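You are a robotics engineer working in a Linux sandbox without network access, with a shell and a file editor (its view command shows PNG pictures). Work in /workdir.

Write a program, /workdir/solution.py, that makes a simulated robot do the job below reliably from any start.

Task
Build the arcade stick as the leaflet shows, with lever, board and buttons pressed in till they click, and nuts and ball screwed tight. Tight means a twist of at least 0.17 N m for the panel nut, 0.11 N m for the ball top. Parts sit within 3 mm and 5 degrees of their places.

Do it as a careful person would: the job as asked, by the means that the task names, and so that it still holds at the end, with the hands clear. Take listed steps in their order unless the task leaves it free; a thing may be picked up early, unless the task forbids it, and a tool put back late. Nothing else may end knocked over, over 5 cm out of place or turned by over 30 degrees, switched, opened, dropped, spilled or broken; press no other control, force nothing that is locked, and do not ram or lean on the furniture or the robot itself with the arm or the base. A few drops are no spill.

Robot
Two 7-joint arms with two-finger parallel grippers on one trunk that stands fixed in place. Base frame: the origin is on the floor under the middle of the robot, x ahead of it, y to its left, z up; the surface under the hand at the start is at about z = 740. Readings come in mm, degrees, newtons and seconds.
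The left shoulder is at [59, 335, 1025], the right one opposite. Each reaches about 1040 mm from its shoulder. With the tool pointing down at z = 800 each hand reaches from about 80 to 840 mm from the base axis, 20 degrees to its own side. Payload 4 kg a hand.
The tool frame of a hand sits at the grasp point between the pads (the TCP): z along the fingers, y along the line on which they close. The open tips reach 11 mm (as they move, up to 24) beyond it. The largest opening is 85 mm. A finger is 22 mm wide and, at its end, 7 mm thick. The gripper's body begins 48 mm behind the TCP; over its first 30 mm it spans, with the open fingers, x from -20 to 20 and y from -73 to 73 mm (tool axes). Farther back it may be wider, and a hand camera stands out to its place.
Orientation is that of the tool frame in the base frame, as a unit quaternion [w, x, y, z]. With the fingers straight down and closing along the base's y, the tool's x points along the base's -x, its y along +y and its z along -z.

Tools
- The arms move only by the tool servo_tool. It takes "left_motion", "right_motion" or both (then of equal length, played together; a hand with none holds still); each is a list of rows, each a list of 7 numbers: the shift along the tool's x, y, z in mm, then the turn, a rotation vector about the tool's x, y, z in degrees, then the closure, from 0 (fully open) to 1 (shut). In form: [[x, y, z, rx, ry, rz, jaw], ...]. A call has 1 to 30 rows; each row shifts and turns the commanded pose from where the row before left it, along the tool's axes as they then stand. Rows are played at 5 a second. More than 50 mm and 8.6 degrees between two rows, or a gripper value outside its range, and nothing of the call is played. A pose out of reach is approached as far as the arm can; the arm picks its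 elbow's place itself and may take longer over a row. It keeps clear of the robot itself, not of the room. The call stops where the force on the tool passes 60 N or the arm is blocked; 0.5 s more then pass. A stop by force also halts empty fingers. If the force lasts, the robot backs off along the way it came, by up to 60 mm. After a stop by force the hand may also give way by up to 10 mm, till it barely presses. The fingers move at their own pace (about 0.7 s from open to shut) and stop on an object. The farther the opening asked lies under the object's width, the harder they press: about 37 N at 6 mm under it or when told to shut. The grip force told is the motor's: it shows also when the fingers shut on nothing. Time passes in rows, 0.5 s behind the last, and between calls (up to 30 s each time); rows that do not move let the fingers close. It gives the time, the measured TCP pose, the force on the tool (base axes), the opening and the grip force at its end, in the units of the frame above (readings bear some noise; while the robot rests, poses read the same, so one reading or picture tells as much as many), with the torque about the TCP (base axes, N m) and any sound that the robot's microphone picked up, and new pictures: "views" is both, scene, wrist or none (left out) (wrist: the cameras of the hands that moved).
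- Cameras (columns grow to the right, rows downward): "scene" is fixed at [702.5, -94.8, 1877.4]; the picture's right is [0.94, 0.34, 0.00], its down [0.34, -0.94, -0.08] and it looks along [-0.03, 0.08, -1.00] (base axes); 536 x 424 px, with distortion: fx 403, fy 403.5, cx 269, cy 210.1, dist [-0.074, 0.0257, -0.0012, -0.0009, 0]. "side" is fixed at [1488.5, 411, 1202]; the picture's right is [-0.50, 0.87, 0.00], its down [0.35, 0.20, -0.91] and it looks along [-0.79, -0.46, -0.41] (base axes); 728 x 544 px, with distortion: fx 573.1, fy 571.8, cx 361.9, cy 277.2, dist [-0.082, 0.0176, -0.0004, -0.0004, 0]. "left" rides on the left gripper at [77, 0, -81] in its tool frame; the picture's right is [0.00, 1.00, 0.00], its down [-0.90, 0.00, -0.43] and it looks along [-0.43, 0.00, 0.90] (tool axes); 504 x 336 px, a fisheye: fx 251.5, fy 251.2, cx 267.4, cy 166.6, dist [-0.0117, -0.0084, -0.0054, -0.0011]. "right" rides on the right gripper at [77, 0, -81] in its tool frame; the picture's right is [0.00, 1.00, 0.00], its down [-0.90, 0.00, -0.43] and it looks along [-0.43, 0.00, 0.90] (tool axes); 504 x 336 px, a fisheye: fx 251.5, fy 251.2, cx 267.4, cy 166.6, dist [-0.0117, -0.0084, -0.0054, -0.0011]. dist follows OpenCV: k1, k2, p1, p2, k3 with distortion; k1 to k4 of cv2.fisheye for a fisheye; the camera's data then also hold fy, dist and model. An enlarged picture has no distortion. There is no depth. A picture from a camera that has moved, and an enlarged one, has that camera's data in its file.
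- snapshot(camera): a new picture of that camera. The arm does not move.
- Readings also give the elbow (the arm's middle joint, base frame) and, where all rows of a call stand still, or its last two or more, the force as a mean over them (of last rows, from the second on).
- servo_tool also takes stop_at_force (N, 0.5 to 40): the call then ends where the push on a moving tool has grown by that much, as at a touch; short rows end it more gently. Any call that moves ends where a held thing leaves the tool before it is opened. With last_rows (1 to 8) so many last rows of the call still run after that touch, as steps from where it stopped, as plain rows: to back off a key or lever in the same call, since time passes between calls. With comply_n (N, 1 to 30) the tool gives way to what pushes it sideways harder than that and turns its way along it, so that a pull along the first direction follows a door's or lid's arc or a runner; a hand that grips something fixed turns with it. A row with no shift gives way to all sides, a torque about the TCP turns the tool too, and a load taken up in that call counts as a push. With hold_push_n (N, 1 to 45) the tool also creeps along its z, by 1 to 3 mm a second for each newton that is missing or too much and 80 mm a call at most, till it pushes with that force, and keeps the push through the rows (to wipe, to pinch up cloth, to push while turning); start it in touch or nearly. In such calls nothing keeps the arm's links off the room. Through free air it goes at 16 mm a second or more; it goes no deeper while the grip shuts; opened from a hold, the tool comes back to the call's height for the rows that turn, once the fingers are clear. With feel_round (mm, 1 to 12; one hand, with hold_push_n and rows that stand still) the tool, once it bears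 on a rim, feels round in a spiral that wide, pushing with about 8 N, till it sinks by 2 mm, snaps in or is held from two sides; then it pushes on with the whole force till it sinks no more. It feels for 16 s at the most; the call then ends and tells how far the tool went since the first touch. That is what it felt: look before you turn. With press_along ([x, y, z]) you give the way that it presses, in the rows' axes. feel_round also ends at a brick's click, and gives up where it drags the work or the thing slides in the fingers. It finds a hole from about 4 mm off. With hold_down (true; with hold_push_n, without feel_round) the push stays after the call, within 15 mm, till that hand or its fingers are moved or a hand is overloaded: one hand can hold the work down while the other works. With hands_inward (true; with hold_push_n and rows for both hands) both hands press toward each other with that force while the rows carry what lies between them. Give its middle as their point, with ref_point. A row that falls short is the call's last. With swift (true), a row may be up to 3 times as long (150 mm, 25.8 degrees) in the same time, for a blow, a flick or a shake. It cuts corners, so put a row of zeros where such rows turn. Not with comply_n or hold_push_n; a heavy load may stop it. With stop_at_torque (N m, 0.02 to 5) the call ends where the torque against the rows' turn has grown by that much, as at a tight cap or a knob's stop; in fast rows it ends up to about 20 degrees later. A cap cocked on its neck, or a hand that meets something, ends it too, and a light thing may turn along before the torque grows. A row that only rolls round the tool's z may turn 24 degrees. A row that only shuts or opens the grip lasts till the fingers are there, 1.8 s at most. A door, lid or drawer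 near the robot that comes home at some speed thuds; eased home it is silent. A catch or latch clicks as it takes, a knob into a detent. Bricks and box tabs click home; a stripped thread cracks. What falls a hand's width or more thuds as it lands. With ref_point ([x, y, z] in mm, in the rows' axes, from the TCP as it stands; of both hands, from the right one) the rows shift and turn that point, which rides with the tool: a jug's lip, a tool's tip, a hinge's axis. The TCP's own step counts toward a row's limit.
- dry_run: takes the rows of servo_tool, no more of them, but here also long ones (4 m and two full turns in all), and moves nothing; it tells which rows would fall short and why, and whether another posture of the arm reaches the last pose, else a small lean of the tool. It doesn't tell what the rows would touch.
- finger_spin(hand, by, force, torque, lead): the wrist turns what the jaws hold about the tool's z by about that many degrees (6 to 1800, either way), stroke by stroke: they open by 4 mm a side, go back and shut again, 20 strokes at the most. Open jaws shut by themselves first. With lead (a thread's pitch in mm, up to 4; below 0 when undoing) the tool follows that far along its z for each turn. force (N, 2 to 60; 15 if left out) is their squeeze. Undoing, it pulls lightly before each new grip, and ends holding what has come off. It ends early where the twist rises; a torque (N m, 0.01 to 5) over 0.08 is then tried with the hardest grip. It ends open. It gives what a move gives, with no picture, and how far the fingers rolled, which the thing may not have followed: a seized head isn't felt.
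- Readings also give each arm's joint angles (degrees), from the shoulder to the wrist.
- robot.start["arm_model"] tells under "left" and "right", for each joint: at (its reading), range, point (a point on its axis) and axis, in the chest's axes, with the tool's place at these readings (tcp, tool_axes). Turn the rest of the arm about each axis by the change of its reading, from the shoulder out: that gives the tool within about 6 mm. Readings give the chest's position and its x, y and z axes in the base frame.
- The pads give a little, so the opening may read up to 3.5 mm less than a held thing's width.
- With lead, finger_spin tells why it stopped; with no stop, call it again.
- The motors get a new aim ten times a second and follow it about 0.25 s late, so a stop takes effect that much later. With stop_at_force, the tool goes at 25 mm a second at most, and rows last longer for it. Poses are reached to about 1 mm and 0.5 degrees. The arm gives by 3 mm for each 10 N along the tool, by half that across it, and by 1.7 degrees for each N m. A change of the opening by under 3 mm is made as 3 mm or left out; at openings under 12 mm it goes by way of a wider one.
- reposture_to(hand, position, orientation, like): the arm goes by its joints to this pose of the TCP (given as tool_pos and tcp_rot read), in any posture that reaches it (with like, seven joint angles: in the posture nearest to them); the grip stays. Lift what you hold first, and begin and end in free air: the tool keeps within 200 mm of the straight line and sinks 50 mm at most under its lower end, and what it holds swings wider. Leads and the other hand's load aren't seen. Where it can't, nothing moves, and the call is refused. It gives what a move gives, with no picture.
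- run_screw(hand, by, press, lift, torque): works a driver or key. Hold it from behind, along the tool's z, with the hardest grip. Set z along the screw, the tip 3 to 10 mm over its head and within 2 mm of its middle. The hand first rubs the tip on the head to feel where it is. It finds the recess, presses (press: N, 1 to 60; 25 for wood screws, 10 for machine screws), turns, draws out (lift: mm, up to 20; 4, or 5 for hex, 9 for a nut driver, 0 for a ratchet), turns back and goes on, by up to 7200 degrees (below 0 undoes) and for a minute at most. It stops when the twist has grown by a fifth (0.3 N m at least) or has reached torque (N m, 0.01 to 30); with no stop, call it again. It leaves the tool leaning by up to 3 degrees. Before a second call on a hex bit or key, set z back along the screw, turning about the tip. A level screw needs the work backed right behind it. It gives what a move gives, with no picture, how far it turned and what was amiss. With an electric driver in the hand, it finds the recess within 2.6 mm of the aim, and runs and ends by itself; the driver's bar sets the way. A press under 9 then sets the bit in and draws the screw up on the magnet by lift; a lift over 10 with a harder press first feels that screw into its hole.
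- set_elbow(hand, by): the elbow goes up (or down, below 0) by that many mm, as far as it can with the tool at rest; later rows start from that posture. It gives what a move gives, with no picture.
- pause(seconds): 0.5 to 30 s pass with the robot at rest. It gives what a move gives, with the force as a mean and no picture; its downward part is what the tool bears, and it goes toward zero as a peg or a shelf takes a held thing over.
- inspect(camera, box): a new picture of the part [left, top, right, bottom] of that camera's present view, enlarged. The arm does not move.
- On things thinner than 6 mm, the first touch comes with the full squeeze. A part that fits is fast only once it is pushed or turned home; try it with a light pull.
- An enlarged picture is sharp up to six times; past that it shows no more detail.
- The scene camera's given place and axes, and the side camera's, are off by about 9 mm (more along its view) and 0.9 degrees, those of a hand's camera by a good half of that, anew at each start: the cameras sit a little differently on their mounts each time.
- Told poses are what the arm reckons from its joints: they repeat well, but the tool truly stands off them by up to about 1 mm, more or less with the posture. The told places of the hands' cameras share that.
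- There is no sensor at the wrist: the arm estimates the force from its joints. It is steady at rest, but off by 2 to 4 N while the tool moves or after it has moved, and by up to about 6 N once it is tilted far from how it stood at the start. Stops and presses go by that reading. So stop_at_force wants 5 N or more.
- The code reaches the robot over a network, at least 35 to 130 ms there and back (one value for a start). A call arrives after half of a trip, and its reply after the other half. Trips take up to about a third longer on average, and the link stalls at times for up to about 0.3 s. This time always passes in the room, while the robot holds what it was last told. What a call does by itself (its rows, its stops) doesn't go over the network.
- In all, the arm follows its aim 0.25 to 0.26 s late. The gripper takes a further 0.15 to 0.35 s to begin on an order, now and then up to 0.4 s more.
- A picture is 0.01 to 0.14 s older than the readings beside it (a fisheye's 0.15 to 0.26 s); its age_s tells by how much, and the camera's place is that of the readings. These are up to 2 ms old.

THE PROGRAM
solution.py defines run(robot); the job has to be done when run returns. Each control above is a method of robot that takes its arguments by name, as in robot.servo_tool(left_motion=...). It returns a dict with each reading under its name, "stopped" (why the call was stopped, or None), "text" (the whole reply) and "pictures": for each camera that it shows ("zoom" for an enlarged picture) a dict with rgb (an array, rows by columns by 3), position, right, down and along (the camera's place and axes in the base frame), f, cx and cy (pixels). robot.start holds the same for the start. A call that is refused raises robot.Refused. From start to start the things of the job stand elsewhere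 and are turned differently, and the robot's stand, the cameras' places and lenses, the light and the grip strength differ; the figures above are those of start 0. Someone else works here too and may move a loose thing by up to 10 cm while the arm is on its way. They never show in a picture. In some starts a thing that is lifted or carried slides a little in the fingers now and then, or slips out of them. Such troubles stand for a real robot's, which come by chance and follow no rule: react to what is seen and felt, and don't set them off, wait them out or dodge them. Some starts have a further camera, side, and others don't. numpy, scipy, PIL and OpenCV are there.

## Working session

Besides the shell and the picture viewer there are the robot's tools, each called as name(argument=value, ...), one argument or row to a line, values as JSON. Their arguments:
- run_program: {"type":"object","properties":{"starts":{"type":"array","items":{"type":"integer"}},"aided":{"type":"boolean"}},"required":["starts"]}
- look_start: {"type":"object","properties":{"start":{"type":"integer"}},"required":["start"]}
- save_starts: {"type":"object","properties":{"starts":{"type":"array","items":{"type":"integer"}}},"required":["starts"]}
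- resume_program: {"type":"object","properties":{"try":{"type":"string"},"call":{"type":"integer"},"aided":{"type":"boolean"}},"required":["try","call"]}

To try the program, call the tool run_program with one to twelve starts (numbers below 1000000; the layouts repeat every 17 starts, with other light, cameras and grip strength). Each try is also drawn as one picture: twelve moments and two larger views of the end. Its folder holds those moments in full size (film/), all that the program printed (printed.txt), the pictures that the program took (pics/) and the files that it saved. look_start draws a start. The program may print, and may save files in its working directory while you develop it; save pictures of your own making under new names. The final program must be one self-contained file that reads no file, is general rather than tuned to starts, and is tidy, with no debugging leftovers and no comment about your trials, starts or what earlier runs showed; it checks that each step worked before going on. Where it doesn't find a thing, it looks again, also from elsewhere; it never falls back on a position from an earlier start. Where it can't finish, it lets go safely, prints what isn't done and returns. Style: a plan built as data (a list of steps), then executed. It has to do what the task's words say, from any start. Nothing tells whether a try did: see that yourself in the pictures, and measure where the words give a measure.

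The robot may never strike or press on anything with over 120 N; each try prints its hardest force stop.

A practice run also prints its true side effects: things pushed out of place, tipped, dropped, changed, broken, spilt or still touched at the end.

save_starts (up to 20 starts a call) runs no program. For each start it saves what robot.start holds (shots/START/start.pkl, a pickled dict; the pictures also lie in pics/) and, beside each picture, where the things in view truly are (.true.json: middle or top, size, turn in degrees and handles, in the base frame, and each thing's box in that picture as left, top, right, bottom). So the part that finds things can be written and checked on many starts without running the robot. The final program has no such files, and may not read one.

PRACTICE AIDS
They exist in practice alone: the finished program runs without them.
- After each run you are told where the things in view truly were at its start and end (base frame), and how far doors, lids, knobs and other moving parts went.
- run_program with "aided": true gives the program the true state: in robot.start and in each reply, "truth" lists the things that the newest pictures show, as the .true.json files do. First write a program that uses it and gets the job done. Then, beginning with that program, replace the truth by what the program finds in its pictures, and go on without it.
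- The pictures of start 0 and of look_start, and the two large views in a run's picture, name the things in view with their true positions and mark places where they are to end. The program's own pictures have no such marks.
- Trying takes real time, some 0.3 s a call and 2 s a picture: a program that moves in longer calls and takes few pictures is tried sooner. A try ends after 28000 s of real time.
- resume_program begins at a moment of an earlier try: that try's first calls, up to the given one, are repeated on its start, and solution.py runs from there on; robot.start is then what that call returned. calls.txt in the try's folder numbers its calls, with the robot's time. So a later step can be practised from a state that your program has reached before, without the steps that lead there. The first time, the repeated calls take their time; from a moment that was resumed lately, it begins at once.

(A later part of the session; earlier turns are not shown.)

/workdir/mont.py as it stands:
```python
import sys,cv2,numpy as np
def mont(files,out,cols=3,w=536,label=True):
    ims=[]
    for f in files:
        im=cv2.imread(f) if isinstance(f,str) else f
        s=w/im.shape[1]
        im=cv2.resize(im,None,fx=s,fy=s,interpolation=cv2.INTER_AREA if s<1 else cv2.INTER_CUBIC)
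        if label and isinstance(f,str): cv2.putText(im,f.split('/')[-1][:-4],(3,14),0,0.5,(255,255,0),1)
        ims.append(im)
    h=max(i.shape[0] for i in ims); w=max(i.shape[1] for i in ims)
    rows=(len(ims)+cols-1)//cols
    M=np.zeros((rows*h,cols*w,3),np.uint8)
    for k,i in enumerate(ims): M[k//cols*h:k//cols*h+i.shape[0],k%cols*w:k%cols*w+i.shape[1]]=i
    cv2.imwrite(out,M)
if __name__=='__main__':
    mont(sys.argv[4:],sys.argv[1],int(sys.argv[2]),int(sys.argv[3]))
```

```bash
cd /workdir && cat src/h_bench.py src/i_carry.py
```

```text
# ---------------------------------------------------------------- what lies where

HOVER = 70.0
WRIST_SPREAD, SCENE_SPREAD = np.array([3, 3, 5, 0.4, 0.4, 0.4]), np.array([6, 6, 10, 0.7, 0.7, 0.7])
UNSEEN = [(Solid(boxes=[((250, -650, TABLE), (1200, 300, 1010))]), np.eye(4))]


class Bench:
    """The two hands, the things on the table, and the cameras that tell where these are."""

    def __init__(self, robot):
        self.robot, readings = robot, dict(robot.start)
        self.hands = [Hand(robot, name, readings) for name in ("left", "right")]
        self.things = kit()
        self.leaflet, self.case = self.things[:2]
        self.scene_fix, self.overview, self.table = np.eye(4), None, None
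        self.leaflet_home = None

    def bodies(self, *but):
        """What stands in the way."""
        if self.leaflet.pose is None:
            return UNSEEN
        but += tuple(hand.load for hand in self.hands)
        return [body for thing in self.things if thing.pose is not None and thing not in but for body in thing.bodies()]

    # getting about

    def park(self, hand):
        """Puts a hand aside, out of the other's way and of the scene camera's sight."""
        if not hand.parked:
            side = 1 if hand.name == "left" else -1
            way = next(hand.feasible([Way([tool_pose((270, side * 630, 1110), side * 55)])], [], 85))
            hand.travel(way.posture, way.poses[0], self.bodies())
            hand.parked = True

    def go(self, way):
        """Takes a way's hand to where the way begins."""
        for other in self.hands:
            if other is not way.hand:
                self.park(other)
        way.hand.travel(way.posture, way.poses[0], self.bodies())

    # the scene camera

    def photograph(self):
        for hand in self.hands:
            self.park(hand)
        whole = self.robot.snapshot(camera="scene")["pictures"]["scene"]
        size = np.array(whole["rgb"].shape[1::-1])
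        tile = size // 3 + 6
        corners = [(size - tile) * ij // 2 for ij in np.ndindex(3, 3)]
        self.overview = [whole] + [self.robot.inspect(camera="scene", box=np.r_[c, c + tile].tolist())["pictures"]["zoom"]
                                   for c in corners]

    def table_view(self):
        """The last overview as seen straight down, with what is out of the arms' reach hidden."""
        whole, *tiles = [Shot(picture, self.scene_fix) for picture in self.overview]
        view = top_view(whole, tiles, (170, -700), (1250, 620), TABLE)
        P = view.on_plane(np.dstack(np.meshgrid(*map(np.arange, view.size))), TABLE)
        reach = np.min([np.hypot(*(P - hand.arm.shoulder)[..., :2].T).T for hand in self.hands], 0)
        view.hide(((reach > 1120) | (P[..., 0] < 190)).astype(np.uint8))
        return view

    def loose(self):
        return [thing for thing in self.things if not thing.fitted and thing not in [hand.load for hand in self.hands]]

    def survey(self):
        found = identify(self.table_view(), self.loose())
        for thing in self.loose():
            thing.pose = found.get(thing, thing.pose if thing in (self.leaflet, self.case) else None)

    # the cameras' true places

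    def calibrate(self, hand):
        """Finds how the hand's camera sits, by looking at standing buttons from all round. Gives where these are."""
        marks = [t for t in self.things if t.kind is BUTTON and t.pose is not None and t.rest == "upright"]
        P = np.array([apply(t.pose, CAP) for t in marks])
        crowd = np.exp(-(np.linalg.norm(P[:, None] - P, axis=2) / 150) ** 2).sum(1)
        ways = [Way([tool_pose(p + Z * height, yaw) for height in (125, 34)], 6 * (t.colour == "yellow") - 2 * crowd[i], i)
                for i, (t, p) in enumerate(zip(marks, P)) for yaw in range(0, 360, 45)]
        way = next(hand.feasible(ways, self.bodies(), 85, roll=125))
        self.go(way)
        hand.open_to(85)
        shots = []
        for by in (-120, 120, 120):
            hand.roll(by, self.bodies())
            shots.append(hand.look())
        hand.fix, P, _ = adjust_camera(mark_sightings(shots, marks, P, 50), P, 25.0, WRIST_SPREAD)
        for height, rolls in ((125, (0, -120, -120)), (34, (0, 120, 120))):
            hand.move(frame(hand.aim[:3, :3], P[way.note] + Z * height))
            for by in rolls:
                if by:
                    hand.roll(by, self.bodies())
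                shots.append(hand.look(P[way.note], 35))
        hand.move(backed(hand.aim, 90))
        for reach in (12, 4, 3):
            seen = mark_sightings(shots, marks, P, reach)
            hand.fix, P, misses = adjust_camera(seen, P, 25.0, WRIST_SPREAD)
        count = np.bincount([i for (_, i, _), miss in zip(seen, misses) if miss < 4], minlength=len(marks))
        return [(thing, p) for thing, p, n in zip(marks, P, count) if n > 1]

    def get_bearings(self):
        """Finds all things and how the three cameras sit."""
        for hand in self.hands:
            hand.move(shifted(hand.aim, Z * max(0, 1070 - hand.pose[2, 3])), 30)
        self.photograph()
        self.survey()
        marks = [mark for hand in self.hands for mark in self.calibrate(hand)]
        scene = Shot(self.overview[0])
        seen = [(scene, i, scene.project(apply(thing.pose, CAP))) for i, (thing, _) in enumerate(marks)]
        self.scene_fix = adjust_camera(seen, np.array([p for _, p in marks]), 0.1, SCENE_SPREAD)[0]
        self.survey()
        feet = [apply(T, solid.cloud) for solid, T in self.bodies(self.leaflet)]
        self.table = cv2.convexHull(np.float32(np.vstack(feet)[:, :2]))

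    # the hands' cameras

    def locate(self, hand, thing, reach=25.0):
        """Measures a thing that rests on the table from where the hand stands."""
        solid = thing.solid
        shot = hand.look(thing.middle, solid.radius + reach + 8) if solid.radius < 70 else hand.look()
        period = 360 if thing.rest == "lying" else thing.kind.period
        turns = np.arange(-2, 3) * 2 if solid.radius > 70 else wrap(np.arange(0, period, 7.5), period) if period else [0]
        poses = [turned(thing.pose, Z * a, thing.middle) for a in turns]
        score, T = fit_resting(shot, solid, poses, reach, len(poses) > 1, 5)
        if score < CLEAR or thing.kind is BUTTON and colour_share(shot, thing, T) < 0.3:
            trace("lost", thing.name, score, shot=shot, items=[(solid, T)])
            raise Trouble(f"the {thing.name} is not where it was")
        if solid.radius > 70:
            T = refine([shot], solid, T, [3, 3, 3, 0, 0, 1])
        trace("locate", thing.name, score, T[:3, 3] - thing.pose[:3, 3], gap(T, thing.pose)[1], shot=shot, items=[(solid, T)])
        thing.pose = shifted(T, Z * (thing.pose[2, 3] - T[2, 3]))
        return T

    def locate_seat(self, hand, point):
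        """Measures the case, most exactly round this point of it."""
        case = self.case
        T = self.locate(hand, case, 12)
        P = apply(T, point)
        shot = hand.look(P, 50)
        T = refine([shot], case.solid, T, [1, 1, 0, 0, 0, 0.05], pivot=P)
        trace("seat", agreement(shot, case.solid, T), apply(T, point) - P, T[:2, 3], bearing(T[:3, 0]), shot=shot, items=[(case.solid, T)])
        case.pose = shifted(T, Z * (TABLE - T[2, 3]))

    def check_load(self, hand):
        """Measures how the held thing sits between the fingers. Tells whether it was seen well."""
        solid, T = hand.load.solid, hand.pose @ hand.hold
        large = solid.radius > 70
        shot = hand.look() if large else hand.look(apply(T, solid.middle), solid.radius + 14)
        shot.blockers = shot.blockers[:1]
        axes, grip = hand.pose[:3, :3], apply(T, hand.grip.point)
        poses = [turned(T, axes[:, 1] * a, grip) for a in ([0] if solid.sphere else np.array([0, -1, 1, -2, 2]) * (3 if large else 8))]
        found = search(shot, solid, poses, 8, (X, Y) if large else (axes[:, 1], axes[:, 2]))
        freedom = [3, 2, 3, 3, 4, 3] if large else [1, 0.5, 4, 0, 0, 0] if solid.sphere else [1, 0.5, 4, 1, 5, 1]
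        fits = [refine([shot], solid, start, freedom, axes, grip) for start in [T] + [T for _, T in found[:2]]]
        scores = [agreement(shot, solid, T) for T in fits]
        best = int(np.argmax(np.add(scores, [0.05, 0, 0][:len(scores)])))
        seen, ray = fits[best], grip - shot.eye
        sunk = (apply(seen, hand.grip.point) - grip) @ axes[:, 2]
        if abs(sunk) < 2.5:
            seen = shifted(seen, -sunk * (axes[:, 2] if large else ray / (ray @ axes[:, 2])))
        hold = inverse(hand.pose) @ seen
        trace("load", hand.load.name, np.array(scores), sunk, apply(hold, hand.grip.point) - apply(hand.hold, hand.grip.point), rotvec(hold @ inverse(hand.hold)), shot=shot, items=[(solid, fits[best])])
        if scores[best] > CLEAR:
            hand.hold = hold
        return scores[best] > CLEAR


# ---------------------------------------------------------------- taking things and putting them down

LEANS = (0, 12, 24, 33, 42, 50, 57, 63, 68, -15, -28)


def hole_holds(panel, grip):
    """Ways to dip a corner of each fingertip into two holes of the panel and pinch the web between them."""
    ways, depth = [], grip.bite
    for side, lean in itertools.product((90, -90), (32, 37, 42)):
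        yaw, slope = bearing(panel.pose[:3, :3] @ grip.closing) + side, math.tan(math.radians(lean))
        ahead = min(depth / slope, 22 * math.hypot(1, slope) - depth * slope)
        corner = apply(panel.pose, grip.point) - heading(yaw) * (ahead - depth * slope) / 2 - depth * Z
        T = tool_pose(corner, yaw, lean) @ frame(p=(11, 0, -tip(26)))
        ways.append(Way([shifted(T, Z * up) for up in (100, 25, 0)], abs(grip.point[0]) / 12, grip))
    return ways


def holds(thing, grip, leans):
    """Ways to take hold of a thing, as it lies, with a grip; that is their note."""
    if thing.kind is PANEL:
        return hole_holds(thing, grip)
    if grip.closing is not None:
        across = thing.pose[:3, :3] @ grip.closing
        step = 90 if thing.kind.period == 90 and thing.rest == "upright" else 180
        yaws = bearing(across) + 90 + np.arange(0, 360, step) if abs(across[2]) < 0.2 else []
    else:
        yaws = bearing(thing.pose[:3, 2]) + np.array([0, 180]) if thing.rest == "lying" else range(0, 360, 15)
    ways, spheres = [], hand_spheres(grip.opening)
    for yaw, lean in itertools.product(yaws, leans):
        T = backed(tool_pose(apply(thing.pose, grip.point), yaw, lean), tip(grip.width) - grip.bite)
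        short = max(0, TABLE + 3.4 - apply(T, [(x, 0, tip(grip.width)) for x in (-11, 11)])[:, 2].min())
        T = shifted(T, short * (Z + 0.7 * T[:3, 2] * (1, 1, 0)))
        ways.append(Way([shifted(backed(T, HOVER - 20), Z * 20), backed(T, 30), T], abs(lean) / 12, grip))
    if not ways:
        return ways
    room = clearance(thing.bodies(), placed(np.array([way.poses for way in ways]), spheres), spheres[:, 3]).min(1)
    return [way for way, free in zip(ways, room > 1) if free]


def turnovers(thing, grip, rest):
    """Ways to take the thing with a grip so that it can be set down resting so."""
    ways = []
    for way in holds(thing, grip, LEANS):
        after = thing.kind.rests[rest] @ inverse(thing.pose) @ way.poses[-1]
        lean = math.degrees(math.atan2(after[2, 0], -after[2, 2]))
        if abs(after[2, 1]) < 0.2 and -36 < lean < 70:
            ways.append(Way(way.poses, way.cost + abs(lean) / 12 + 4 * (grip.point not in [g.point for g in thing.kind.grips]), grip))
    return ways


def landings(hold, targets, rise=HOVER):
    """Ways to bring a thing that is held so down onto each (pose, cost); each note is that pose."""
    back = inverse(hold)
    return [Way([shifted(T @ back, Z * up) for up in (rise, rise / 3, 0)], cost, T) for T, cost in targets]


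def cheapest(ways):
    return min((way for way in ways if way), key=lambda way: way.cost, default=None)


class Carrier(Bench):
    """Takes things, and moves them to where they can be taken better."""

    def best_way(self, hands, ways, opening, but=(), roll=0):
        return cheapest(next(hand.feasible(ways, self.bodies(*but), opening, roll), None) for hand in hands)

    def take(self, way, thing):
        """Looks at the thing, takes it the given way and lifts it. Doesn't where it lies other than was planned."""
        hand, grip, planned = way.hand, way.note, thing.pose
        self.go(way)
        hand.open_to(85)
        self.locate(hand, thing)
        change = thing.pose @ inverse(planned)
        hover, near, goal = [change @ T for T in way.poses]
        if gap(goal, way.poses[-1])[0] > 10 or gap(thing.pose, planned)[1] > 10:
            return False
        hand.open_to(grip.opening)
        hand.move(near)
        if hand.move(goal, 5, 1, stop_at_force=12)["stopped"]:
            hand.move(hover)
            raise Trouble(f"the fingers met something at the {thing.name}")
        hand.open_to(0)
        trace("took", thing.name, hand.width, grip.width)
        if not 0.45 * grip.width < hand.width < grip.width + 3:
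            hand.open_to(grip.opening)
            hand.move(hover)
            raise Trouble(f"the fingers missed the {thing.name}")
        hold = inverse(hand.pose) @ thing.pose
        hand.load, hand.grip, hand.hold = thing, grip, shifted(hold, -Y * apply(hold, grip.point)[1])
        hand.move(shifted(hand.aim, Z * max(HOVER, hover[2, 3] - goal[2, 3])), 12)
        return True

    def put(self, way):
        """Sets the load down the given way and leaves it."""
        hand, thing = way.hand, way.hand.load
        self.go(way)
        self.check_load(hand)
        goal = way.note @ inverse(hand.hold)
        hand.move(shifted(goal, Z * 15))
        hand.move(shifted(goal, -Z * 8), 3, 1, stop_at_force=7)
        hand.release(hand.grip.opening)
        thing.pose = way.note
        thing.visited.append(thing.middle)
        hand.move(backed(hand.aim, 35), 10)
        hand.move(shifted(hand.aim, Z * 45))

    def free_spots(self, thing, hands, reserved=(), count=18):
        """Other spots of the table with room for the thing, handy for these hands: (spot, cost) pairs, the best first."""
        grid = np.array([(x, y, TABLE) for x in range(250, 800, 15) for y in range(-450, 450, 15)], float)
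        grid = grid[[cv2.pointPolygonTest(self.table, p[:2].tolist(), False) > 0 for p in grid]]
        home = [] if self.leaflet_home is None else self.leaflet.bodies(self.leaflet_home)
        room = clearance([*self.bodies(thing), *home, *reserved], (grid + Z * 10)[:, None], 45.0) + 45 - thing.kind.solid.radius
        far = {hand: np.linalg.norm((grid - hand.arm.shoulder)[:, :2], axis=1) for hand in self.hands}
        handy = np.min([np.where((300 < far[hand]) & (far[hand] < 700), np.abs(far[hand] - 520) / 80, np.inf) for hand in hands], 0)
        cost = np.where(room > 10, 120 / np.maximum(room, 1), np.inf) + handy + np.maximum(np.maximum(*far.values()) - 650, 0) / 60
        for spot in thing.visited:
            cost += 6 * (np.linalg.norm((grid - spot)[:, :2], axis=1) < 50)
        spots = []
        while len(spots) < count and np.isfinite(cost.min()):
            i = cost.argmin()
            spots.append((grid[i], cost[i]))
            cost = np.where(np.linalg.norm(grid - grid[i], axis=1) < 50, np.inf, cost)
        return spots

    def targets(self, thing, rest, hands, reserved):
        """Where to set the thing down resting so, as (pose, cost) pairs; lying, only where it can be stood up next."""
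        model = Thing(thing.name, thing.kind, pose=resting(thing.kind, rest, (0, 0, TABLE), 360)[0])
        places = [(flat(*spot[:2], 0, yaw), cost) for spot, cost in self.free_spots(thing, hands, reserved) for yaw in range(0, 360, 30)]
        if rest == "upright":
            return [(P @ model.pose, cost) for P, cost in places]
        grip, costs = thing.kind.grips[0], {}
        onward = turnovers(model, grip, "upright")
        ways = [Way([P @ T for T in way.poses], cost + way.cost, i) for i, (P, cost) in enumerate(places) for way in onward]
        for hand in self.hands:
            for way in itertools.islice(hand.feasible(ways, self.bodies(thing), grip.opening), 150):
                costs[way.note] = min(costs.get(way.note, np.inf), way.cost + 2 * (hand not in hands))
        return [(places[i][0] @ model.pose, cost) for i, cost in costs.items()]

    def plan_move(self, thing, rest, hands, reserved, but):
        """The best pair of ways to take the thing and set it down resting so, or None."""
        pairs, targets = [], None
        for grip in thing.kind.grips + (thing.kind.pinches if rest == thing.rest else []):
            ways = turnovers(thing, grip, rest)
            for hand in self.hands:
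                for way in itertools.islice(hand.feasible(ways, self.bodies(thing, *but), grip.opening), 3):
                    targets = self.targets(thing, rest, hands, reserved) if targets is None else targets
                    hold = inverse(way.poses[-1]) @ thing.pose
                    down = self.best_way([hand], landings(hold, targets), grip.opening, [thing])
                    if down:
                        pairs.append((way.cost + down.cost, way, down))
                        break
        return min(pairs, key=lambda pair: pair[0])[1:] if pairs else None

    def plan_stage(self, thing, hands, reserved=(), but=()):
        """Ways to move the thing a step towards standing upright within easy reach of one of these hands, or None."""
        rests = ["lying"] if thing.rest == "inverted" else dict.fromkeys(["upright", thing.rest])
        return next(filter(None, (self.plan_move(thing, rest, hands, reserved, but) for rest in rests)), None)

    def stage(self, thing, hands, reserved=()):
        """Moves the thing so; where no arm gets at it, moves something out of the way instead."""
        near = [other for other in self.loose() if other is not thing and other.pose is not None
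                and other.solid.radius < 70 and np.linalg.norm(other.middle - thing.middle) < 170]
        near.sort(key=lambda other: np.linalg.norm(other.middle - thing.middle))
        plan = self.plan_stage(thing, hands, reserved)
        if plan:
            return self.shift(thing, *plan)
        if self.plan_stage(thing, hands, reserved, near):
            needed = list(near)
            for other in reversed(near):
                if self.plan_stage(thing, hands, reserved, [t for t in needed if t is not other]):
                    needed.remove(other)
            for other in needed:
                plan = self.plan_stage(other, self.hands, [*reserved, (Solid(sphere=150), frame(p=thing.middle))])
                if plan:
                    return self.shift(other, *plan)
        self.shift_easel(thing, lambda: self.plan_stage(thing, hands, reserved, near))

    def shift(self, thing, way, down):
        trace("stage", thing.name, way.hand.name, way.note[2], way.poses[-1][:3, 2], down.poses[-1][:3, 2], down.note[:3, 3])
        if self.take(way, thing):
            self.put(self.best_way([way.hand], landings(way.hand.hold, [(down.note, 0)]), way.note.opening) or down)

    # things that are slid, not lifted

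    def plan_slide(self, thing, goal, pinches, but=()):
        """The best way to pinch a thing at one of these tool poses in its own frame and slide it to the goal."""
        path = [between(thing.pose, goal, s) for s in np.linspace(0, 1, 5)]
        ways = []
        for P, cost in pinches:
            held = [T @ P for T in path]
            ways.append(Way([backed(held[0], HOVER), *held, backed(held[-1], HOVER)], cost, goal))
        return self.best_way(self.hands, ways, 40, [thing, *but])

    def slide(self, way, thing):
        hand, pinch = way.hand, inverse(thing.pose) @ way.poses[1]
        self.go(way)
        if thing is self.case:
            hand.open_to(85)
            self.locate(hand, thing)
        hand.open_to(40)
        hand.move(backed(thing.pose @ pinch, 45))
        if hand.move(thing.pose @ pinch, 5, 1, stop_at_force=10)["stopped"]:
            hand.move(backed(hand.aim, HOVER))
            raise Trouble(f"the fingers met something at the {thing.name}")
        hand.open_to(0)
        trace("pinched", thing.name, hand.width, hand.force)
        if 1 < hand.width < 7:
            shift, turn = gap(thing.pose, way.note)
            path = [between(thing.pose, way.note, s) for s in np.linspace(0, 1, 2 + int(shift / 5 + turn / 2))]
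            hand.play([shifted(T @ pinch, Z) for T in path], 1, stop_at_force=30)
            T = hand.pose @ inverse(pinch)
            thing.pose = flat(*T[:2, 3], TABLE, bearing(T[:3, 0])) @ thing.kind.rests["upright"]
        hand.open_to(40)
        hand.move(backed(hand.aim, HOVER), 10)
        if gap(thing.pose, way.note)[0] > 10:
            raise Trouble(f"the {thing.name} did not slide")
        if thing is self.case:
            hand.open_to(85)
            self.locate(hand, thing, 35)

    def shift_easel(self, thing, helps):
        """Slides the leaflet's easel a little away, by as much as helps to get at the thing."""
        now = self.leaflet.pose
        home = now if self.leaflet_home is None else self.leaflet_home
        for turn in (0, -15):
            self.leaflet.pose = goal = turned(shifted(home, -Y * 50), Z * turn, home[:3, 3] - Y * 130)
            worth = (gap(goal, now)[0] > 12 or gap(goal, now)[1] > 5) and helps()
            self.leaflet.pose = now
            way = worth and self.plan_slide(self.leaflet, goal, EASEL_PINCHES)
            if way:
                self.leaflet_home = home
                return self.slide(way, self.leaflet)
        raise Trouble(f"no arm can get at the {thing.name}")


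def edge_pinch(point, across, down, lean, depth):
    """The tool pose that pinches an edge at a point, the tips depth past it, leaning in the wall's plane."""
    R = np.column_stack([np.cross(across, down), across, down]) @ rot(Y * lean)
    return backed(frame(R, point), tip(4) - depth)


EASEL_PINCHES = [(edge_pinch((x, -1.5, 305), side * Y, -Z, lean, 24), abs(x) / 12 + abs(lean) / 20)
                 for x in (-70, -40, -10) for side in (1, -1) for lean in (-35, -18, 0, 18, 35)]
CASE_PINCHES = [(edge_pinch((x, y, RIM), side * across, -Z, lean, 21), math.hypot(x, y) / 30 + abs(lean) / 10)
                for x, y, across in [(x, y, Y) for x in (-50, 0, 50) for y in (-83.5, 83.5)] + [(-128.5, 0, X), (128.5, 0, X)]
                for side in (1, -1) for lean in (-20, 0, 20)]
```

```bash
cd /workdir && cat src/j_build.py; cat dev1.py devlib.py solution.py lg
```

```text
# ---------------------------------------------------------------- building

# entry: the height over its seat at which a part meets its place. home: the height down to which the fingers take it.
PITCH = 1.0
Fit = collections.namedtuple("Fit", "part seat entry home")


class Builder(Carrier):
    """Carries out the steps of the plan."""

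    # setting the case out

    def case_places(self, fits):
        """Yields places for the case from which all fits are within reach, the best first: (pose, what is in the way)."""
        case, now = self.case, self.case.pose
        others = [t for t in self.loose() if t is not case and t.pose is not None]
        moves = np.array(list(itertools.product(range(-260, 1, 20), range(-100, 301, 20), range(-105, 106, 15))), float)
        goals = np.array([shifted(turned(now, Z * turn, now[:3, 3]), (dx, dy, 0)) for dx, dy, turn in moves])
        cost = np.hypot(*moves[:, :2].T) / 50 + np.abs(moves[:, 2]) / 15 + 4 * moves.any(1)
        shoulders = np.array([hand.arm.shoulder[:2] for hand in self.hands])[:, None]
        for fit in fits:
            far = np.linalg.norm((goals @ fit.seat)[:, :2, 3] - shoulders, axis=2)
            part = next((t for t in others if t.name == fit.part and t.kind is not PANEL), None)
            if part:
                relay = np.linalg.norm(part.middle[:2] - shoulders, axis=2) > 700
                cost += (np.where(far < 690, np.maximum(far - 630, 0) / 30 + np.maximum(380 - far, 0) / 20, np.inf) + 2 * relay).min(0)
        panel = next((t for t in others if t.kind is PANEL), None)
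        takes = [way for hand in self.hands for grip in PANEL.grips for way in itertools.islice(
            hand.feasible(holds(panel, grip, [0]), self.bodies(*others), grip.opening), 2)] if panel else []
        if takes:
            lifted = [flat(0, 0, RIM + 95, 0) @ inverse(panel.pose) @ way.poses[-1] for way in takes]
            spans = np.array([way.hand.arm.span(goals @ T) for way, T in zip(takes, lifted)])
            cost += np.where((spans > 330) & (spans < 700), np.maximum(spans - 640, 0) / 15, np.inf).min(0)
        corners = np.array([(x, y, 0) for x in (-130, 130) for y in (-85, 85)])
        options = []
        for i in np.argsort(cost)[:min(900, np.isfinite(cost).sum())]:
            if min(cv2.pointPolygonTest(self.table, p[:2].tolist(), True) for p in apply(goals[i], corners)) > -35:
                path = [between(now, goals[i], s) for s in np.linspace(0, 1, 8)[1:]]
                swept = self.swept(path, others) if moves[i].any() else []
                if all(t.solid.radius < 70 for t in swept):
                    options.append((cost[i] + sum(2 if t.rest == "lying" else 5 for t in swept), i, swept))
        for _, i, swept in sorted(options, key=lambda option: option[0]):
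            yield goals[i], swept

    def swept(self, path, things):
        """The things that the case comes too near on a path."""
        backs, out = np.array([inverse(T) for T in [self.case.pose] + path]), []
        for thing in things:
            P = np.vstack([apply(T, solid.cloud[::3]) for solid, T in thing.bodies()])
            room = np.linalg.norm(np.maximum(np.abs(placed(backs, P)[..., :2]) - (130, 85), 0), axis=2).min(1)
            if room[1:].min() < min(15, room[0] - 1) or room[-1] < (35 if thing.solid.radius < 70 else 15):
                out.append(thing)
        return out

    def choose_place(self, fits):
        """The best place for the case that the arms can slide it to and work at: (way or None, what is in the way)."""
        now = self.case.pose
        for goal, swept in itertools.islice(self.case_places(fits), 60):
            stays = gap(goal, now) < (1, 1) and gap(goal, now)[1] < 1
            way = None if stays else self.plan_slide(self.case, goal, CASE_PINCHES, swept)
            self.case.pose = goal
            workable = (stays or way) and all(self.fitters(fit, swept) for fit in fits)
            self.case.pose = now
            if workable:
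                return way, swept
        raise Trouble("there is no place for the case within the arms' reach")

    def set_out(self, fits):
        """Slides the case to where the hands reach all of it from above."""
        for _ in range(3):
            way, swept = self.choose_place(fits)
            trace("case", way and (way.hand.name, way.note[:2, 3] - self.case.pose[:2, 3], gap(way.note, self.case.pose)[1]), [t.name for t in swept])
            if way is None:
                return
            path = [between(self.case.pose, way.note, s) for s in np.linspace(0, 1, 8)[1:]]
            reserved = [(Solid(boxes=[box(155, 110, 0, RIM)]), T) for T in path]
            for _ in range(3 * len(swept)):
                blocking = self.swept(path, [t for t in swept if t.pose is not None])
                if blocking:
                    self.stage(blocking[0], self.hands, reserved)
            way = self.plan_slide(self.case, way.note, CASE_PINCHES)
            if way and not self.swept(path, swept):
                self.slide(way, self.case)
                if all(self.fitters(fit) for fit in fits):
                    return
        raise Trouble("the case is not within the arms' reach")

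    # fitting a part

    def part(self, fit):
        """The loose part for a fit: the one in hand, or else the handiest."""
        things = [t for t in self.things if t.name == fit.part and not t.fitted and t.pose is not None]
        if not things:
            raise Trouble(f"the {fit.part} is nowhere to be seen")
        return min(things, key=lambda t: (t in self.loose(), t.rest != "upright", np.linalg.norm(t.middle - self.case.middle)))

    def seating(self, hand, fit, kind, grip, hold, but=()):
        """The best way for a hand to bring a part that is held so down into its place, or None."""
        seats = [(self.case.pose @ fit.seat @ flat(0, 0, fit.home, yaw), 0) for yaw in range(0, 360, kind.period or 30)]
        ways = landings(hold, seats, rise=max(60, fit.entry + 45 - fit.home))
        for way in ways if kind is not PANEL else []:
            way.poses.insert(0, way.poses[0] @ frame(p=-X * kind.solid.radius))
        return self.best_way([hand], ways, grip.opening, but, 180 * (kind in (NUT, BALL)))

    def fitters(self, fit, but=()):
        """The hands that could fit the part."""
        thing = next(t for t in self.things if t.name == fit.part)
        if thing.kind is PANEL:
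            return [way.hand for way in [self.plan_take(thing, fit, self.hands, but)] if way]
        grip = thing.kind.grips[0]
        hold = inverse(backed(tool_pose(grip.point, 0), tip(grip.width) - grip.bite))
        return [hand for hand in self.hands if self.seating(hand, fit, thing.kind, grip, hold, but)]

    def plan_take(self, thing, fit, hands, but=()):
        """The best way to take the thing so that it can be fitted straight away, or None."""
        options = []
        for hand, grip in itertools.product(hands, thing.kind.grips[:None if thing.kind is PANEL else 1]):
            ways = hand.feasible(holds(thing, grip, [0]), self.bodies(thing, *but), grip.opening)
            for way in itertools.islice(ways if thing.rest == "upright" else [], 3):
                down = self.seating(hand, fit, thing.kind, grip, inverse(way.poses[-1]) @ thing.pose, [thing, *but])
                if down:
                    options.append(Way(way.poses, way.cost + down.cost + 2 * hand.parked, grip, hand, way.posture))
                    break
        return cheapest(options)

    def fetch(self, fit):
        """Gets the part into a hand that can fit it. Gives that hand."""
        for _ in range(10):
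            thing = self.part(fit)
            for hand in self.hands:
                if hand.load is thing:
                    return hand
            hands = self.fitters(fit)
            if not hands:
                raise Trouble(f"no arm reaches the place of the {fit.part}")
            way = self.plan_take(thing, fit, hands)
            if way:
                self.take(way, thing)
            else:
                self.stage(thing, hands)
        raise Trouble(f"no arm gets a good hold of the {fit.part}")

    def height(self, hand, fit):
        """How far the load is above its seat, at the fingers."""
        point = hand.grip.point
        return apply(hand.pose @ hand.hold, point)[2] - apply(self.case.pose @ fit.seat, point)[2]

    def bring_over(self, fit):
        """Fetches the part and lines it up over its place. Gives the hand and its pose with the part seated."""
        hand = self.fetch(fit)
        thing = hand.load
        way = self.seating(hand, fit, thing.kind, hand.grip, hand.hold)
        if not way:
            raise Trouble(f"the {fit.part} can't be fitted as it is held")
        seat = inverse(self.case.pose) @ shifted(way.note, -Z * fit.home)
        self.go(way)
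        if thing.kind is not PANEL:
            self.locate_seat(hand, fit.seat[:3, 3] + Z * min(fit.entry, 10))
        if not self.check_load(hand):
            raise Trouble(f"the {fit.part} has shifted in the fingers")
        goal = self.case.pose @ seat @ inverse(hand.hold)
        hand.move(shifted(goal, Z * (fit.entry + 30)))
        hand.move(shifted(goal, Z * (fit.entry + 6)), 10)
        return hand, goal

    def insert(self, fit):
        """Fetches the part and feels it into its place. Gives the hand, which still holds it."""
        hand, goal = self.bring_over(fit)
        hand.sounds.clear()
        for _ in range(4):
            hand.move(shifted(hand.aim, -Z * (self.height(hand, fit) - fit.home + 1)), 3, 1, stop_at_force=7)
            trace("down", self.height(hand, fit), hand.pose[:2, 3] - goal[:2, 3])
            if self.height(hand, fit) > fit.home + 2:
                hand.play([], 10, hold_push_n=9, feel_round=4, press_along=(hand.aim[:3, :3].T @ -Z).tolist())
                trace("felt", self.height(hand, fit), hand.pose[:2, 3] - goal[:2, 3])
            if self.height(hand, fit) < fit.home + 2:
                return hand
        hand.move(shifted(goal, Z * (fit.entry + 30)))
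        raise Trouble(f"the {fit.part} does not go into its place")

    def built_in(self, hand, thing, fit):
        """Lifts the hand away and looks whether the part is in its place."""
        hand.move(shifted(hand.aim, Z * HOVER), 12)
        hand.open_to(85)
        seat = self.case.pose @ fit.seat
        shot = hand.look() if thing.kind is PANEL else hand.look(apply(seat, thing.solid.middle), thing.solid.radius + 20)
        shot.blockers += self.case.bodies() if thing.kind not in (LEVER, BOARD) else []
        T = refine([shot], thing.solid, seat, [2, 2, 2, 0, 0, 1])
        trace("built", thing.name, agreement(shot, thing.solid, T), T[:3, 3] - seat[:3, 3], shot=shot, items=[(thing.solid, T)])
        thing.fitted, thing.pose = True, None
        self.case.solid = merged([(self.case.solid, np.eye(4)), (thing.solid, fit.seat)])
        check(self, f"s{sum(t.fitted for t in self.things)}")

    def lay(self, fit):
        hand = self.insert(fit)
        thing = hand.load
        hand.release(hand.grip.opening)
        self.built_in(hand, thing, fit)

    def click(self, fit, top, opening):
        """Puts the part in and presses on its top, with the fingers so far open, till it clicks."""
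        hand = self.insert(fit)
        thing, above = hand.load, self.height(hand, fit)
        hand.release(hand.grip.opening)
        if not hand.sounds:
            seated = backed(frame(hand.aim[:3, :3], apply(self.case.pose @ fit.seat, Z * top)), tip(opening))
            hand.move(shifted(seated, Z * (above + 6)), 10)
            hand.open_to(opening)
            hand.move(shifted(seated, -Z), 3, 0, stop_at_force=7)
            trace("touch", hand.pose[2, 3] - seated[2, 3])
            for force in (20, 32, 45):
                if not hand.sounds:
                    hand.play([], 10, hold_push_n=force)
                    trace("pressed", force, hand.pose[2, 3] - seated[2, 3], hand.sounds)
            hand.play([], 10, hold_push_n=1)
        if not hand.sounds:
            hand.move(shifted(hand.aim, Z * HOVER), 12)
            raise Trouble(f"the {fit.part} did not click")
        self.built_in(hand, thing, fit)

    def screw(self, fit, torque):
        """Sets the part on its thread and turns it down till it takes this twist."""
        hand = self.insert(fit)
        thing, above = hand.load, self.height(hand, fit)
        seated, turns = shifted(hand.pose, -Z * above), 0.0
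        hand.load = None
        while turns * PITCH < above + 4:
            reply = hand.call("finger_spin", hand=hand.name, by=1080, lead=PITCH, torque=torque)
            hand.aim, hand.opening = hand.pose, hand.width
            turns += reply["fingers rolled"] / 360
            trace("spun", turns, above, hand.pose[:3, 3] - seated[:3, 3], hand.sounds)
            if reply["stopped"]:
                break
            hand.move(frame(hand.aim[:3, :3], seated[:3, 3] + Z * max(0, above - turns * PITCH - 1)))
        hand.open_to(hand.grip.opening)
        self.built_in(hand, thing, fit)
exec(open('/workdir/devlib.py').read().replace("from mont import mont",""))
class Spy:
    """logs each call"""
    def __init__(s,robot,echo=False):
        s.r=robot;s.start=robot.start;s.Refused=robot.Refused;s.f=open('log.txt','w');s.n=0;s.p=0;s.truth=robot.start.get('truth');s.cpu=time.process_time()
    def note(s,*a): print(*a,file=s.f,flush=True)
    def __getattr__(s,name):
        def f(**k):
            s.n+=1;cpu=time.process_time()-s.cpu
            h=k.get('hand') or ('left' if 'left_motion' in k else 'right' if 'right_motion' in k else None)
            a={q:(f'{len(v)}r{np.sum(v,0)[:6].round(1).tolist()}j{v[-1][6]:.2f}'.replace(' ','') if q.endswith('_motion') else np.round(v,1).tolist() if isinstance(v,(list,float)) else v) for q,v in k.items() if q not in('hand','orientation','like')}
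            a=' '.join(f'{q.replace("_motion","")}={v}' for q,v in a.items())
            try: r=getattr(s.r,name)(**k)
            except s.Refused as e: s.note(s.n,name,h,a,'REFUSED',e);s.n-=1;raise
            s.cpu=time.process_time();s.p+=len(r.get('pictures') or {})
            if r.get('truth'): s.truth=r['truth']
            o=f"{s.n} t{r.get('t')} {name} {a}"+(f' cpu{cpu:.1f}' if cpu>.5 else '')
            if h:
                extra=[l for l in r['text'].split('\n') if not l.startswith(('t:','left_','right_','chest','left joints','right joints','truth'))]
                o+=f" -> {h[0]} {r[h+'_tool_pos']} F{r[h+'_ft_force']} M{r[h+'_torque']} w{r[h+'_width']} g{r[h+'_grip_force']}".replace(', ',',')
                if 'like' in k: o+=f" q{np.round(r[h+'_joint angles']).astype(int).tolist()} dq{np.abs(np.array(r[h+'_joint angles'])-k['like']).max():.1f}".replace(', ',',')
                o+=f" {('STOP '+r['stopped']) if r['stopped'] else ''} {extra or ''}"
                ks=[q for q in r if q not in('stopped','text','t','pictures','truth') and not q.startswith(('left_','right_','chest','left j','right j'))]
                if ks: o+=f" keys{ {q:r[q] for q in ks} }"
            else: o+=f' pic{s.p}'
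            s.note(o);return r
        return f
KINDS={'arcade stick case':CASE,'top panel':PANEL,'shaft sleeve':SLEEVE,'dust cover':COVER,'lever unit':LEVER,'encoder board':BOARD,'arcade button':BUTTON,'small button':SMALL}
def truth_things(s):
    th={}
    for f in glob.glob(f'/workdir/shots/{s%17}/pics/*.true.json'):
        for t in json.load(open(f))['things']: th[t['name'],tuple(t['centre'])]=t
    out=[]
    for t in th.values():
        k=KINDS[t['name']];x,y,_=t['centre']
        if t['tilt']>45: T=flat(x,y,740,t['yaw']+LYING_YAW.get(t['name'],0))@k.rests['lying']
        else: T=flat(x,y,740,t['yaw'])@k.rests['upright']
        out.append(Thing(t['name'],k,None,T))
    e=pickle.load(open('/workdir/tmp/easels.pkl','rb'))[s%17]
    out.append(Thing('easel',LEAFLET,None,flat(e[0],e[1],740,e[2])@LEAFLET.rests['upright']))
    return out
LYING_YAW={'lever unit':180}
def start_no(): return int(re.findall(r'start(\d+)',os.getcwd())[-1])
import re,copyreg
class _P(pickle.Pickler):
    def persistent_id(s,o):
        if isinstance(o,Spy): return 'robot'
        if isinstance(o,(Kind,Solid)):
            for k,v in globals().items():
                if v is o: return k
                if isinstance(v,Kind) and v.solid is o: return k+'.solid'
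        if isinstance(o,type) and globals().get(o.__name__) is o and o.__module__ not in sys.modules.keys()-{'__main__','builtins',globals().get('__name__')}: return o.__name__
def save(o,f):
    with open(f,'wb') as h: _P(h).dump(o)
def load(f,robot=None):
    class U(pickle.Unpickler):
        def persistent_load(s,k): return robot if k=='robot' else eval(k,globals())
    return U(open(f,'rb')).load()
def report(b,s):
    tt=truth_things(s);o=''
    for t in b.things:
        c=[u for u in tt if u.kind is t.kind]
        if t.pose is None: o+=f' [{t.name} MISSING]'
        elif c:
            u=min(c,key=lambda u:np.linalg.norm(u.middle-t.middle));o+=f' {t.name[:3]}{np.linalg.norm(u.middle-t.middle):.0f}'
            if t.kind.period or t.rest=='lying': o+=f'/{wrap(gap(u.pose,t.pose)[1],t.kind.period if t.rest=="upright" else 360):.0f}'
    return o
SPY=[None];NPIC=[0]
_init=Spy.__init__
def _i(s,r,**k): _init(s,r,**k);SPY[0]=s
Spy.__init__=_i
def trace(*a,shot=None,items=()):
    msg=' '.join(f'{x:.2f}' if isinstance(x,float) else str(x).replace('  ',' ') for x in a)
    if shot is not None and SPY[0]:
        NPIC[0]+=1;n=f'v{NPIC[0]:03d}';msg+=' '+n
        save((shot,items),n+'.pkl') if KEEP else None
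        cv2.imwrite(n+'.jpg',draw(shot,items,504/shot.size[0] if not shot.fisheye else 1.5,gain=1.4))
    (SPY[0].note if SPY[0] else print)('##',msg)
KEEP=True
def _gs(s):
    d=dict(s.__dict__);d['rgb']=s.rgb.astype(np.uint8);d['fields']={};del d['smooth'],d['tone'];return d
def _ss(s,d):
    s.__dict__.update(d);s.rgb=np.float32(s.rgb);s.smooth=cv2.GaussianBlur(s.rgb,(0,0),.7);s.tone=cv2.transform(np.log(s.smooth+30),TONES)
Shot.__getstate__=_gs;Shot.__setstate__=_ss
def resume(robot,f,cls):
    robot=Spy(robot);b=load(f,robot);b.__class__=cls;robot.n=getattr(b,'calls',0)
    b.hands[0].readings.update({k:v for k,v in robot.start.items() if k!='pictures'})
    for h in b.hands:
        if not hasattr(h,'aim'): h.aim=h.pose
    return b
def check(b,name):
    b.calls=b.robot.n;save(b,name+'.pkl');trace('checkpoint',name,b.calls)
def named(b,n): return [t for t in b.things if t.name==n and not t.fitted][0]
def why(h,ways,bodies,opening):
    for w in ways:
        G=np.array(w.poses);sp=hand_spheres(opening);c=placed(G,sp);r=sp[:,3]
        low=(c[...,2]-r).min()-740;room=clearance(bodies,c,r).min()
        if h.arm.span(G).max()>760: continue
        i,Q=h.arm.postures(G[-1:])
        ar=h.arm_room(h.arm.chain(Q)[1],bodies) if len(Q) else None
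        print(h.name,'z',G[-1][:3,2],'span',h.arm.span(G).round(),f'low {low:.1f}',(c[-1,:,2]-r).argmin(),f'room {room:.1f}',ar,h.arm.slack(Q) if len(Q) else '')
def fake_bench(s,cls):
    class R: start=pickle.load(open(f'/workdir/shots/{s%17}/start.pkl','rb'))
    b=cls(R);tt=truth_things(s)
    for t in b.things:
        c=[u for u in tt if u.kind is t.kind]
        if c: t.pose=c[0].pose;tt.remove(c[0])
    rng=np.random.default_rng(s)
    for t in b.things:
        while t.pose is None:
            p=np.array([rng.uniform(250,600),rng.uniform(-200,300),740])
            if clearance(b.bodies(),(p+Z*10)[None,None],20.)[0]>=38: t.pose=flat(*p,0)@t.kind.rests['upright']
    b.table=cv2.convexHull(np.float32(np.vstack([apply(T,s.cloud) for s,T in b.bodies(b.leaflet)])[:,:2]))
    return b
def plot(b,label='',extra=(),k=.42):
    im=np.full((int(1000*k),int(1130*k),3),255,np.uint8)
    def px(P): P=np.atleast_2d(P);return np.c_[(P[:,0]-20)*k,(480-P[:,1])*k].round().astype(np.int32)
    for h in b.hands: cv2.circle(im,tuple(px(h.arm.shoulder)[0].tolist()),int(700*k),(200,200,200),1);cv2.circle(im,tuple(px(h.arm.shoulder)[0].tolist()),4,(0,0,0),-1)
    col={'red':(0,0,255),'yellow':(0,200,220),'green':(0,150,0),'blue':(255,0,0),'white':(200,0,200),'black':(0,0,0),'brass':(0,120,200),'grey':(90,90,90)}
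    for t in b.things:
        for s,T in t.bodies():
            P=np.vstack([s.lines(2.)[0],s.drawn(2.)[0],s.cloud])
            for p in px(apply(T,P)): cv2.circle(im,tuple(p.tolist()),0,col[t.colour],-1)
        if t.kind is CASE: cv2.circle(im,tuple(px(apply(t.pose,(*LEVER_AT,0)))[0].tolist()),6,(200,0,200),1)
    for P,c in extra:
        for p in px(P): cv2.circle(im,tuple(p.tolist()),1,c,-1)
    cv2.putText(im,str(label),(3,16),0,.55,(0,0,0),1);return im
def show(r): trace([l for l in r['text'].split('\n') if not l.startswith(('left_','right_','chest','t:','left j','right j'))])
def rebuild(b,fits):
    b.case.solid=merged([(CASE.solid,np.eye(4))]+[(k.solid,T) for k,T in fits])
def upgrade(b):
    for t in b.things:
        if not hasattr(t,'visited'): t.visited=[]
    return b
def tr(b,label):
    o={}
    for c in ('scene','right'):
        r=b.robot.snapshot(camera=c);o.update({t['name'][:5]:t['foot_top_z'] for t in r['truth'] if t['name'] in('lever unit','shaft sleeve') or 'ball' in t['name']})
    h=b.hands[1];trace(label,h.pose[:3,3],h.force,h.sounds,o)
import glob,json,pickle,os,sys,time
for f in sorted(glob.glob('/workdir/src/[a-x]_*.py')): exec(compile(open(f).read(),f,'exec'))
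from mont import mont
np.set_printoptions(suppress=True,precision=2,linewidth=200)
def loadpic(f):
    f=f[:-4] if f.endswith('.png') else f
    d=json.load(open(f+'.json'));d['rgb']=cv2.imread(f+'.png')[...,::-1];return d
def draw(shot,items,k=2,crop=None,gain=1):
    im=np.clip(255*(shot.rgb/255)**(1/gain),0,255).astype(np.uint8)[...,::-1]
    x0=y0=0
    if crop is not None:
        P,half=crop;c=shot.project(np.array(P,float));h=half*shot.scale(np.array(P,float));x0,y0=c-h;k=k/(2*h)
        im=cv2.warpAffine(im,np.array([[k,0,-x0*k],[0,k,-y0*k]]),(int(2*h*k+.5),)*2,flags=cv2.INTER_CUBIC)
    else: im=cv2.warpAffine(im,np.array([[k,0,0],[0,k,0]],float),(int(im.shape[1]*k),int(im.shape[0]*k)),flags=cv2.INTER_CUBIC)
    for solid,T in items:
        _,uv,_,_=outline(shot,solid,T)
        for p in (uv-(x0,y0))*k:
            if abs(p).max()<5000: cv2.circle(im,tuple((p*16).round().astype(int).tolist()),12,(255,0,255),-1,cv2.LINE_AA,4)
    return im
def sharp(shot,solid,T,step=.5):
    _,uv,n,_=outline(shot,solid,T,step)
    ok=shot.shows(uv);uv,n=uv[ok],n[ok]
    a=shot.colours(uv+n*.8,shot.smooth);b=shot.colours(uv-n*.8,shot.smooth)
    g=np.linalg.norm(a-b,axis=1)/(1+.011*(a+b).mean(1))
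    return (g/(g+5)).mean()
def fitdims(make,p,views,free,steps=(.8,.4,.2,.1),fixed=(),step=.5,shared=False):
    p=np.array(p,float)
    for h in steps:
        for rep in range(2):
            S=make(p)
            if shared:
                T=refine([s for s,_ in views],S,views[0][1],free)[0];views=[(s,T) for s,_ in views]
            else: views=[(s,refine([s],S,T,free)[0]) for s,T in views]
            for i in range(len(p)):
                if i in fixed: continue
                c=[]
                for k in (0,-2,-1,1,2):
                    q=p.copy();q[i]+=k*h;S=make(q);c.append((sum(sharp(s,S,T,step) for s,T in views),-abs(k),q[i]))
                p[i]=max(c)[2]
    print('dims',p,[T[:3,3] for _,T in views]);return p,views
exec(open('/workdir/dev1.py').read())
def run(robot):
    b=upgrade(resume(robot,'/workdir/runs/027_start3/s16.pkl',Builder))
    fit=Fit('ball',flat(*LEVER_AT,104.8,0),9,4)
    h,goal=b.bring_over(fit);t=h.load;C=goal[:3,3]
    def n(label,still=4):
        h.play([],still);trace(label,h.pose[:3,3]-C,h.force,h.width,h.sounds);s=list(h.sounds);h.sounds.clear();return s
    def at(z,d=0): return tool_pose(C+Z*z+d,bearing(h.aim[:3,0]))
    def spin(by,**k): m=math.ceil(abs(by)/20);h.play([h.aim@flat(0,0,0,by*(i+1)/m) for i in range(m)],**k)
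    h.move(shifted(goal,Z*5),3,4);h.release(50);h.move(at(28));h.open_to(29)
    for i in range(6):
        spin((-160-h.joints[6])*h.arm.roll_sense)
        h.move(at(10),2,0,stop_at_force=7);h.play([],4,hold_push_n=9);n('on')
        spin(320,hold_push_n=9);n('spun');h.play([],6,hold_push_n=1)
        h.move(at(27),6)
    h.open_to(46);h.move(at(-1),8);h.open_to(0);n('grip');z0=h.read('torque')[2];spin(-5);out=[]
    h.open_to(46);spin(-90);h.open_to(0);z0=h.read('torque')[2]
    for i in range(10): spin(3,still=3);out.append(round(h.read('torque')[2]-z0,2))
    trace(out);h.open_to(46);n('open');tr(b,'')
    def side(ds):
        y=h.aim[:3,1]
        for d in ds:
            h.move(at(-1,y*d),2)
            if n(f'side {d}'): break
        h.move(at(-1),2);n('back')
    side((9,11,12,13,14));tr(b,'')
    h.move(at(40));h.open_to(0);h.move(at(21),4,0,stop_at_force=7)
    for f in (20,32): h.play([],10,hold_push_n=f);n(f'push {f}')
    h.play([],10,hold_push_n=1);h.move(at(40));h.open_to(46);h.move(at(-1),8);n('after');tr(b,'')
    side((7,9));tr(b,'')
    h.open_to(0)
    for f in (20,30): h.play([],10,hold_push_n=f);n(f'gripped push {f}')
    for a in (-6,12,-6): spin(a,still=3,hold_push_n=30);n('twist')
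    h.play([],10,hold_push_n=1);h.open_to(46);n('open');tr(b,'');side((7,9))
    h.move(at(60))
#!/bin/bash
# lg RUN FROMPATTERN : compact log
d=$(ls -d /workdir/runs/$1* | tail -1); sed -n "/${2:-.}/,\$p" $d/log.txt | sed -E "s/ keys\{.*//; s/servo_tool /S /; s/reposture_to position=/R /; s/ M\[[^]]*\]//; s/ dq[0-9.]+//; s/stop_at_force/saf/; s/(left|right)=//; s/\.0([],])/\1/g" | grep -v -E "^[0-9]+ tNone|1r\[0,0,0,0,0,0\]j0.00" | cut -c1-${3:-200}
```

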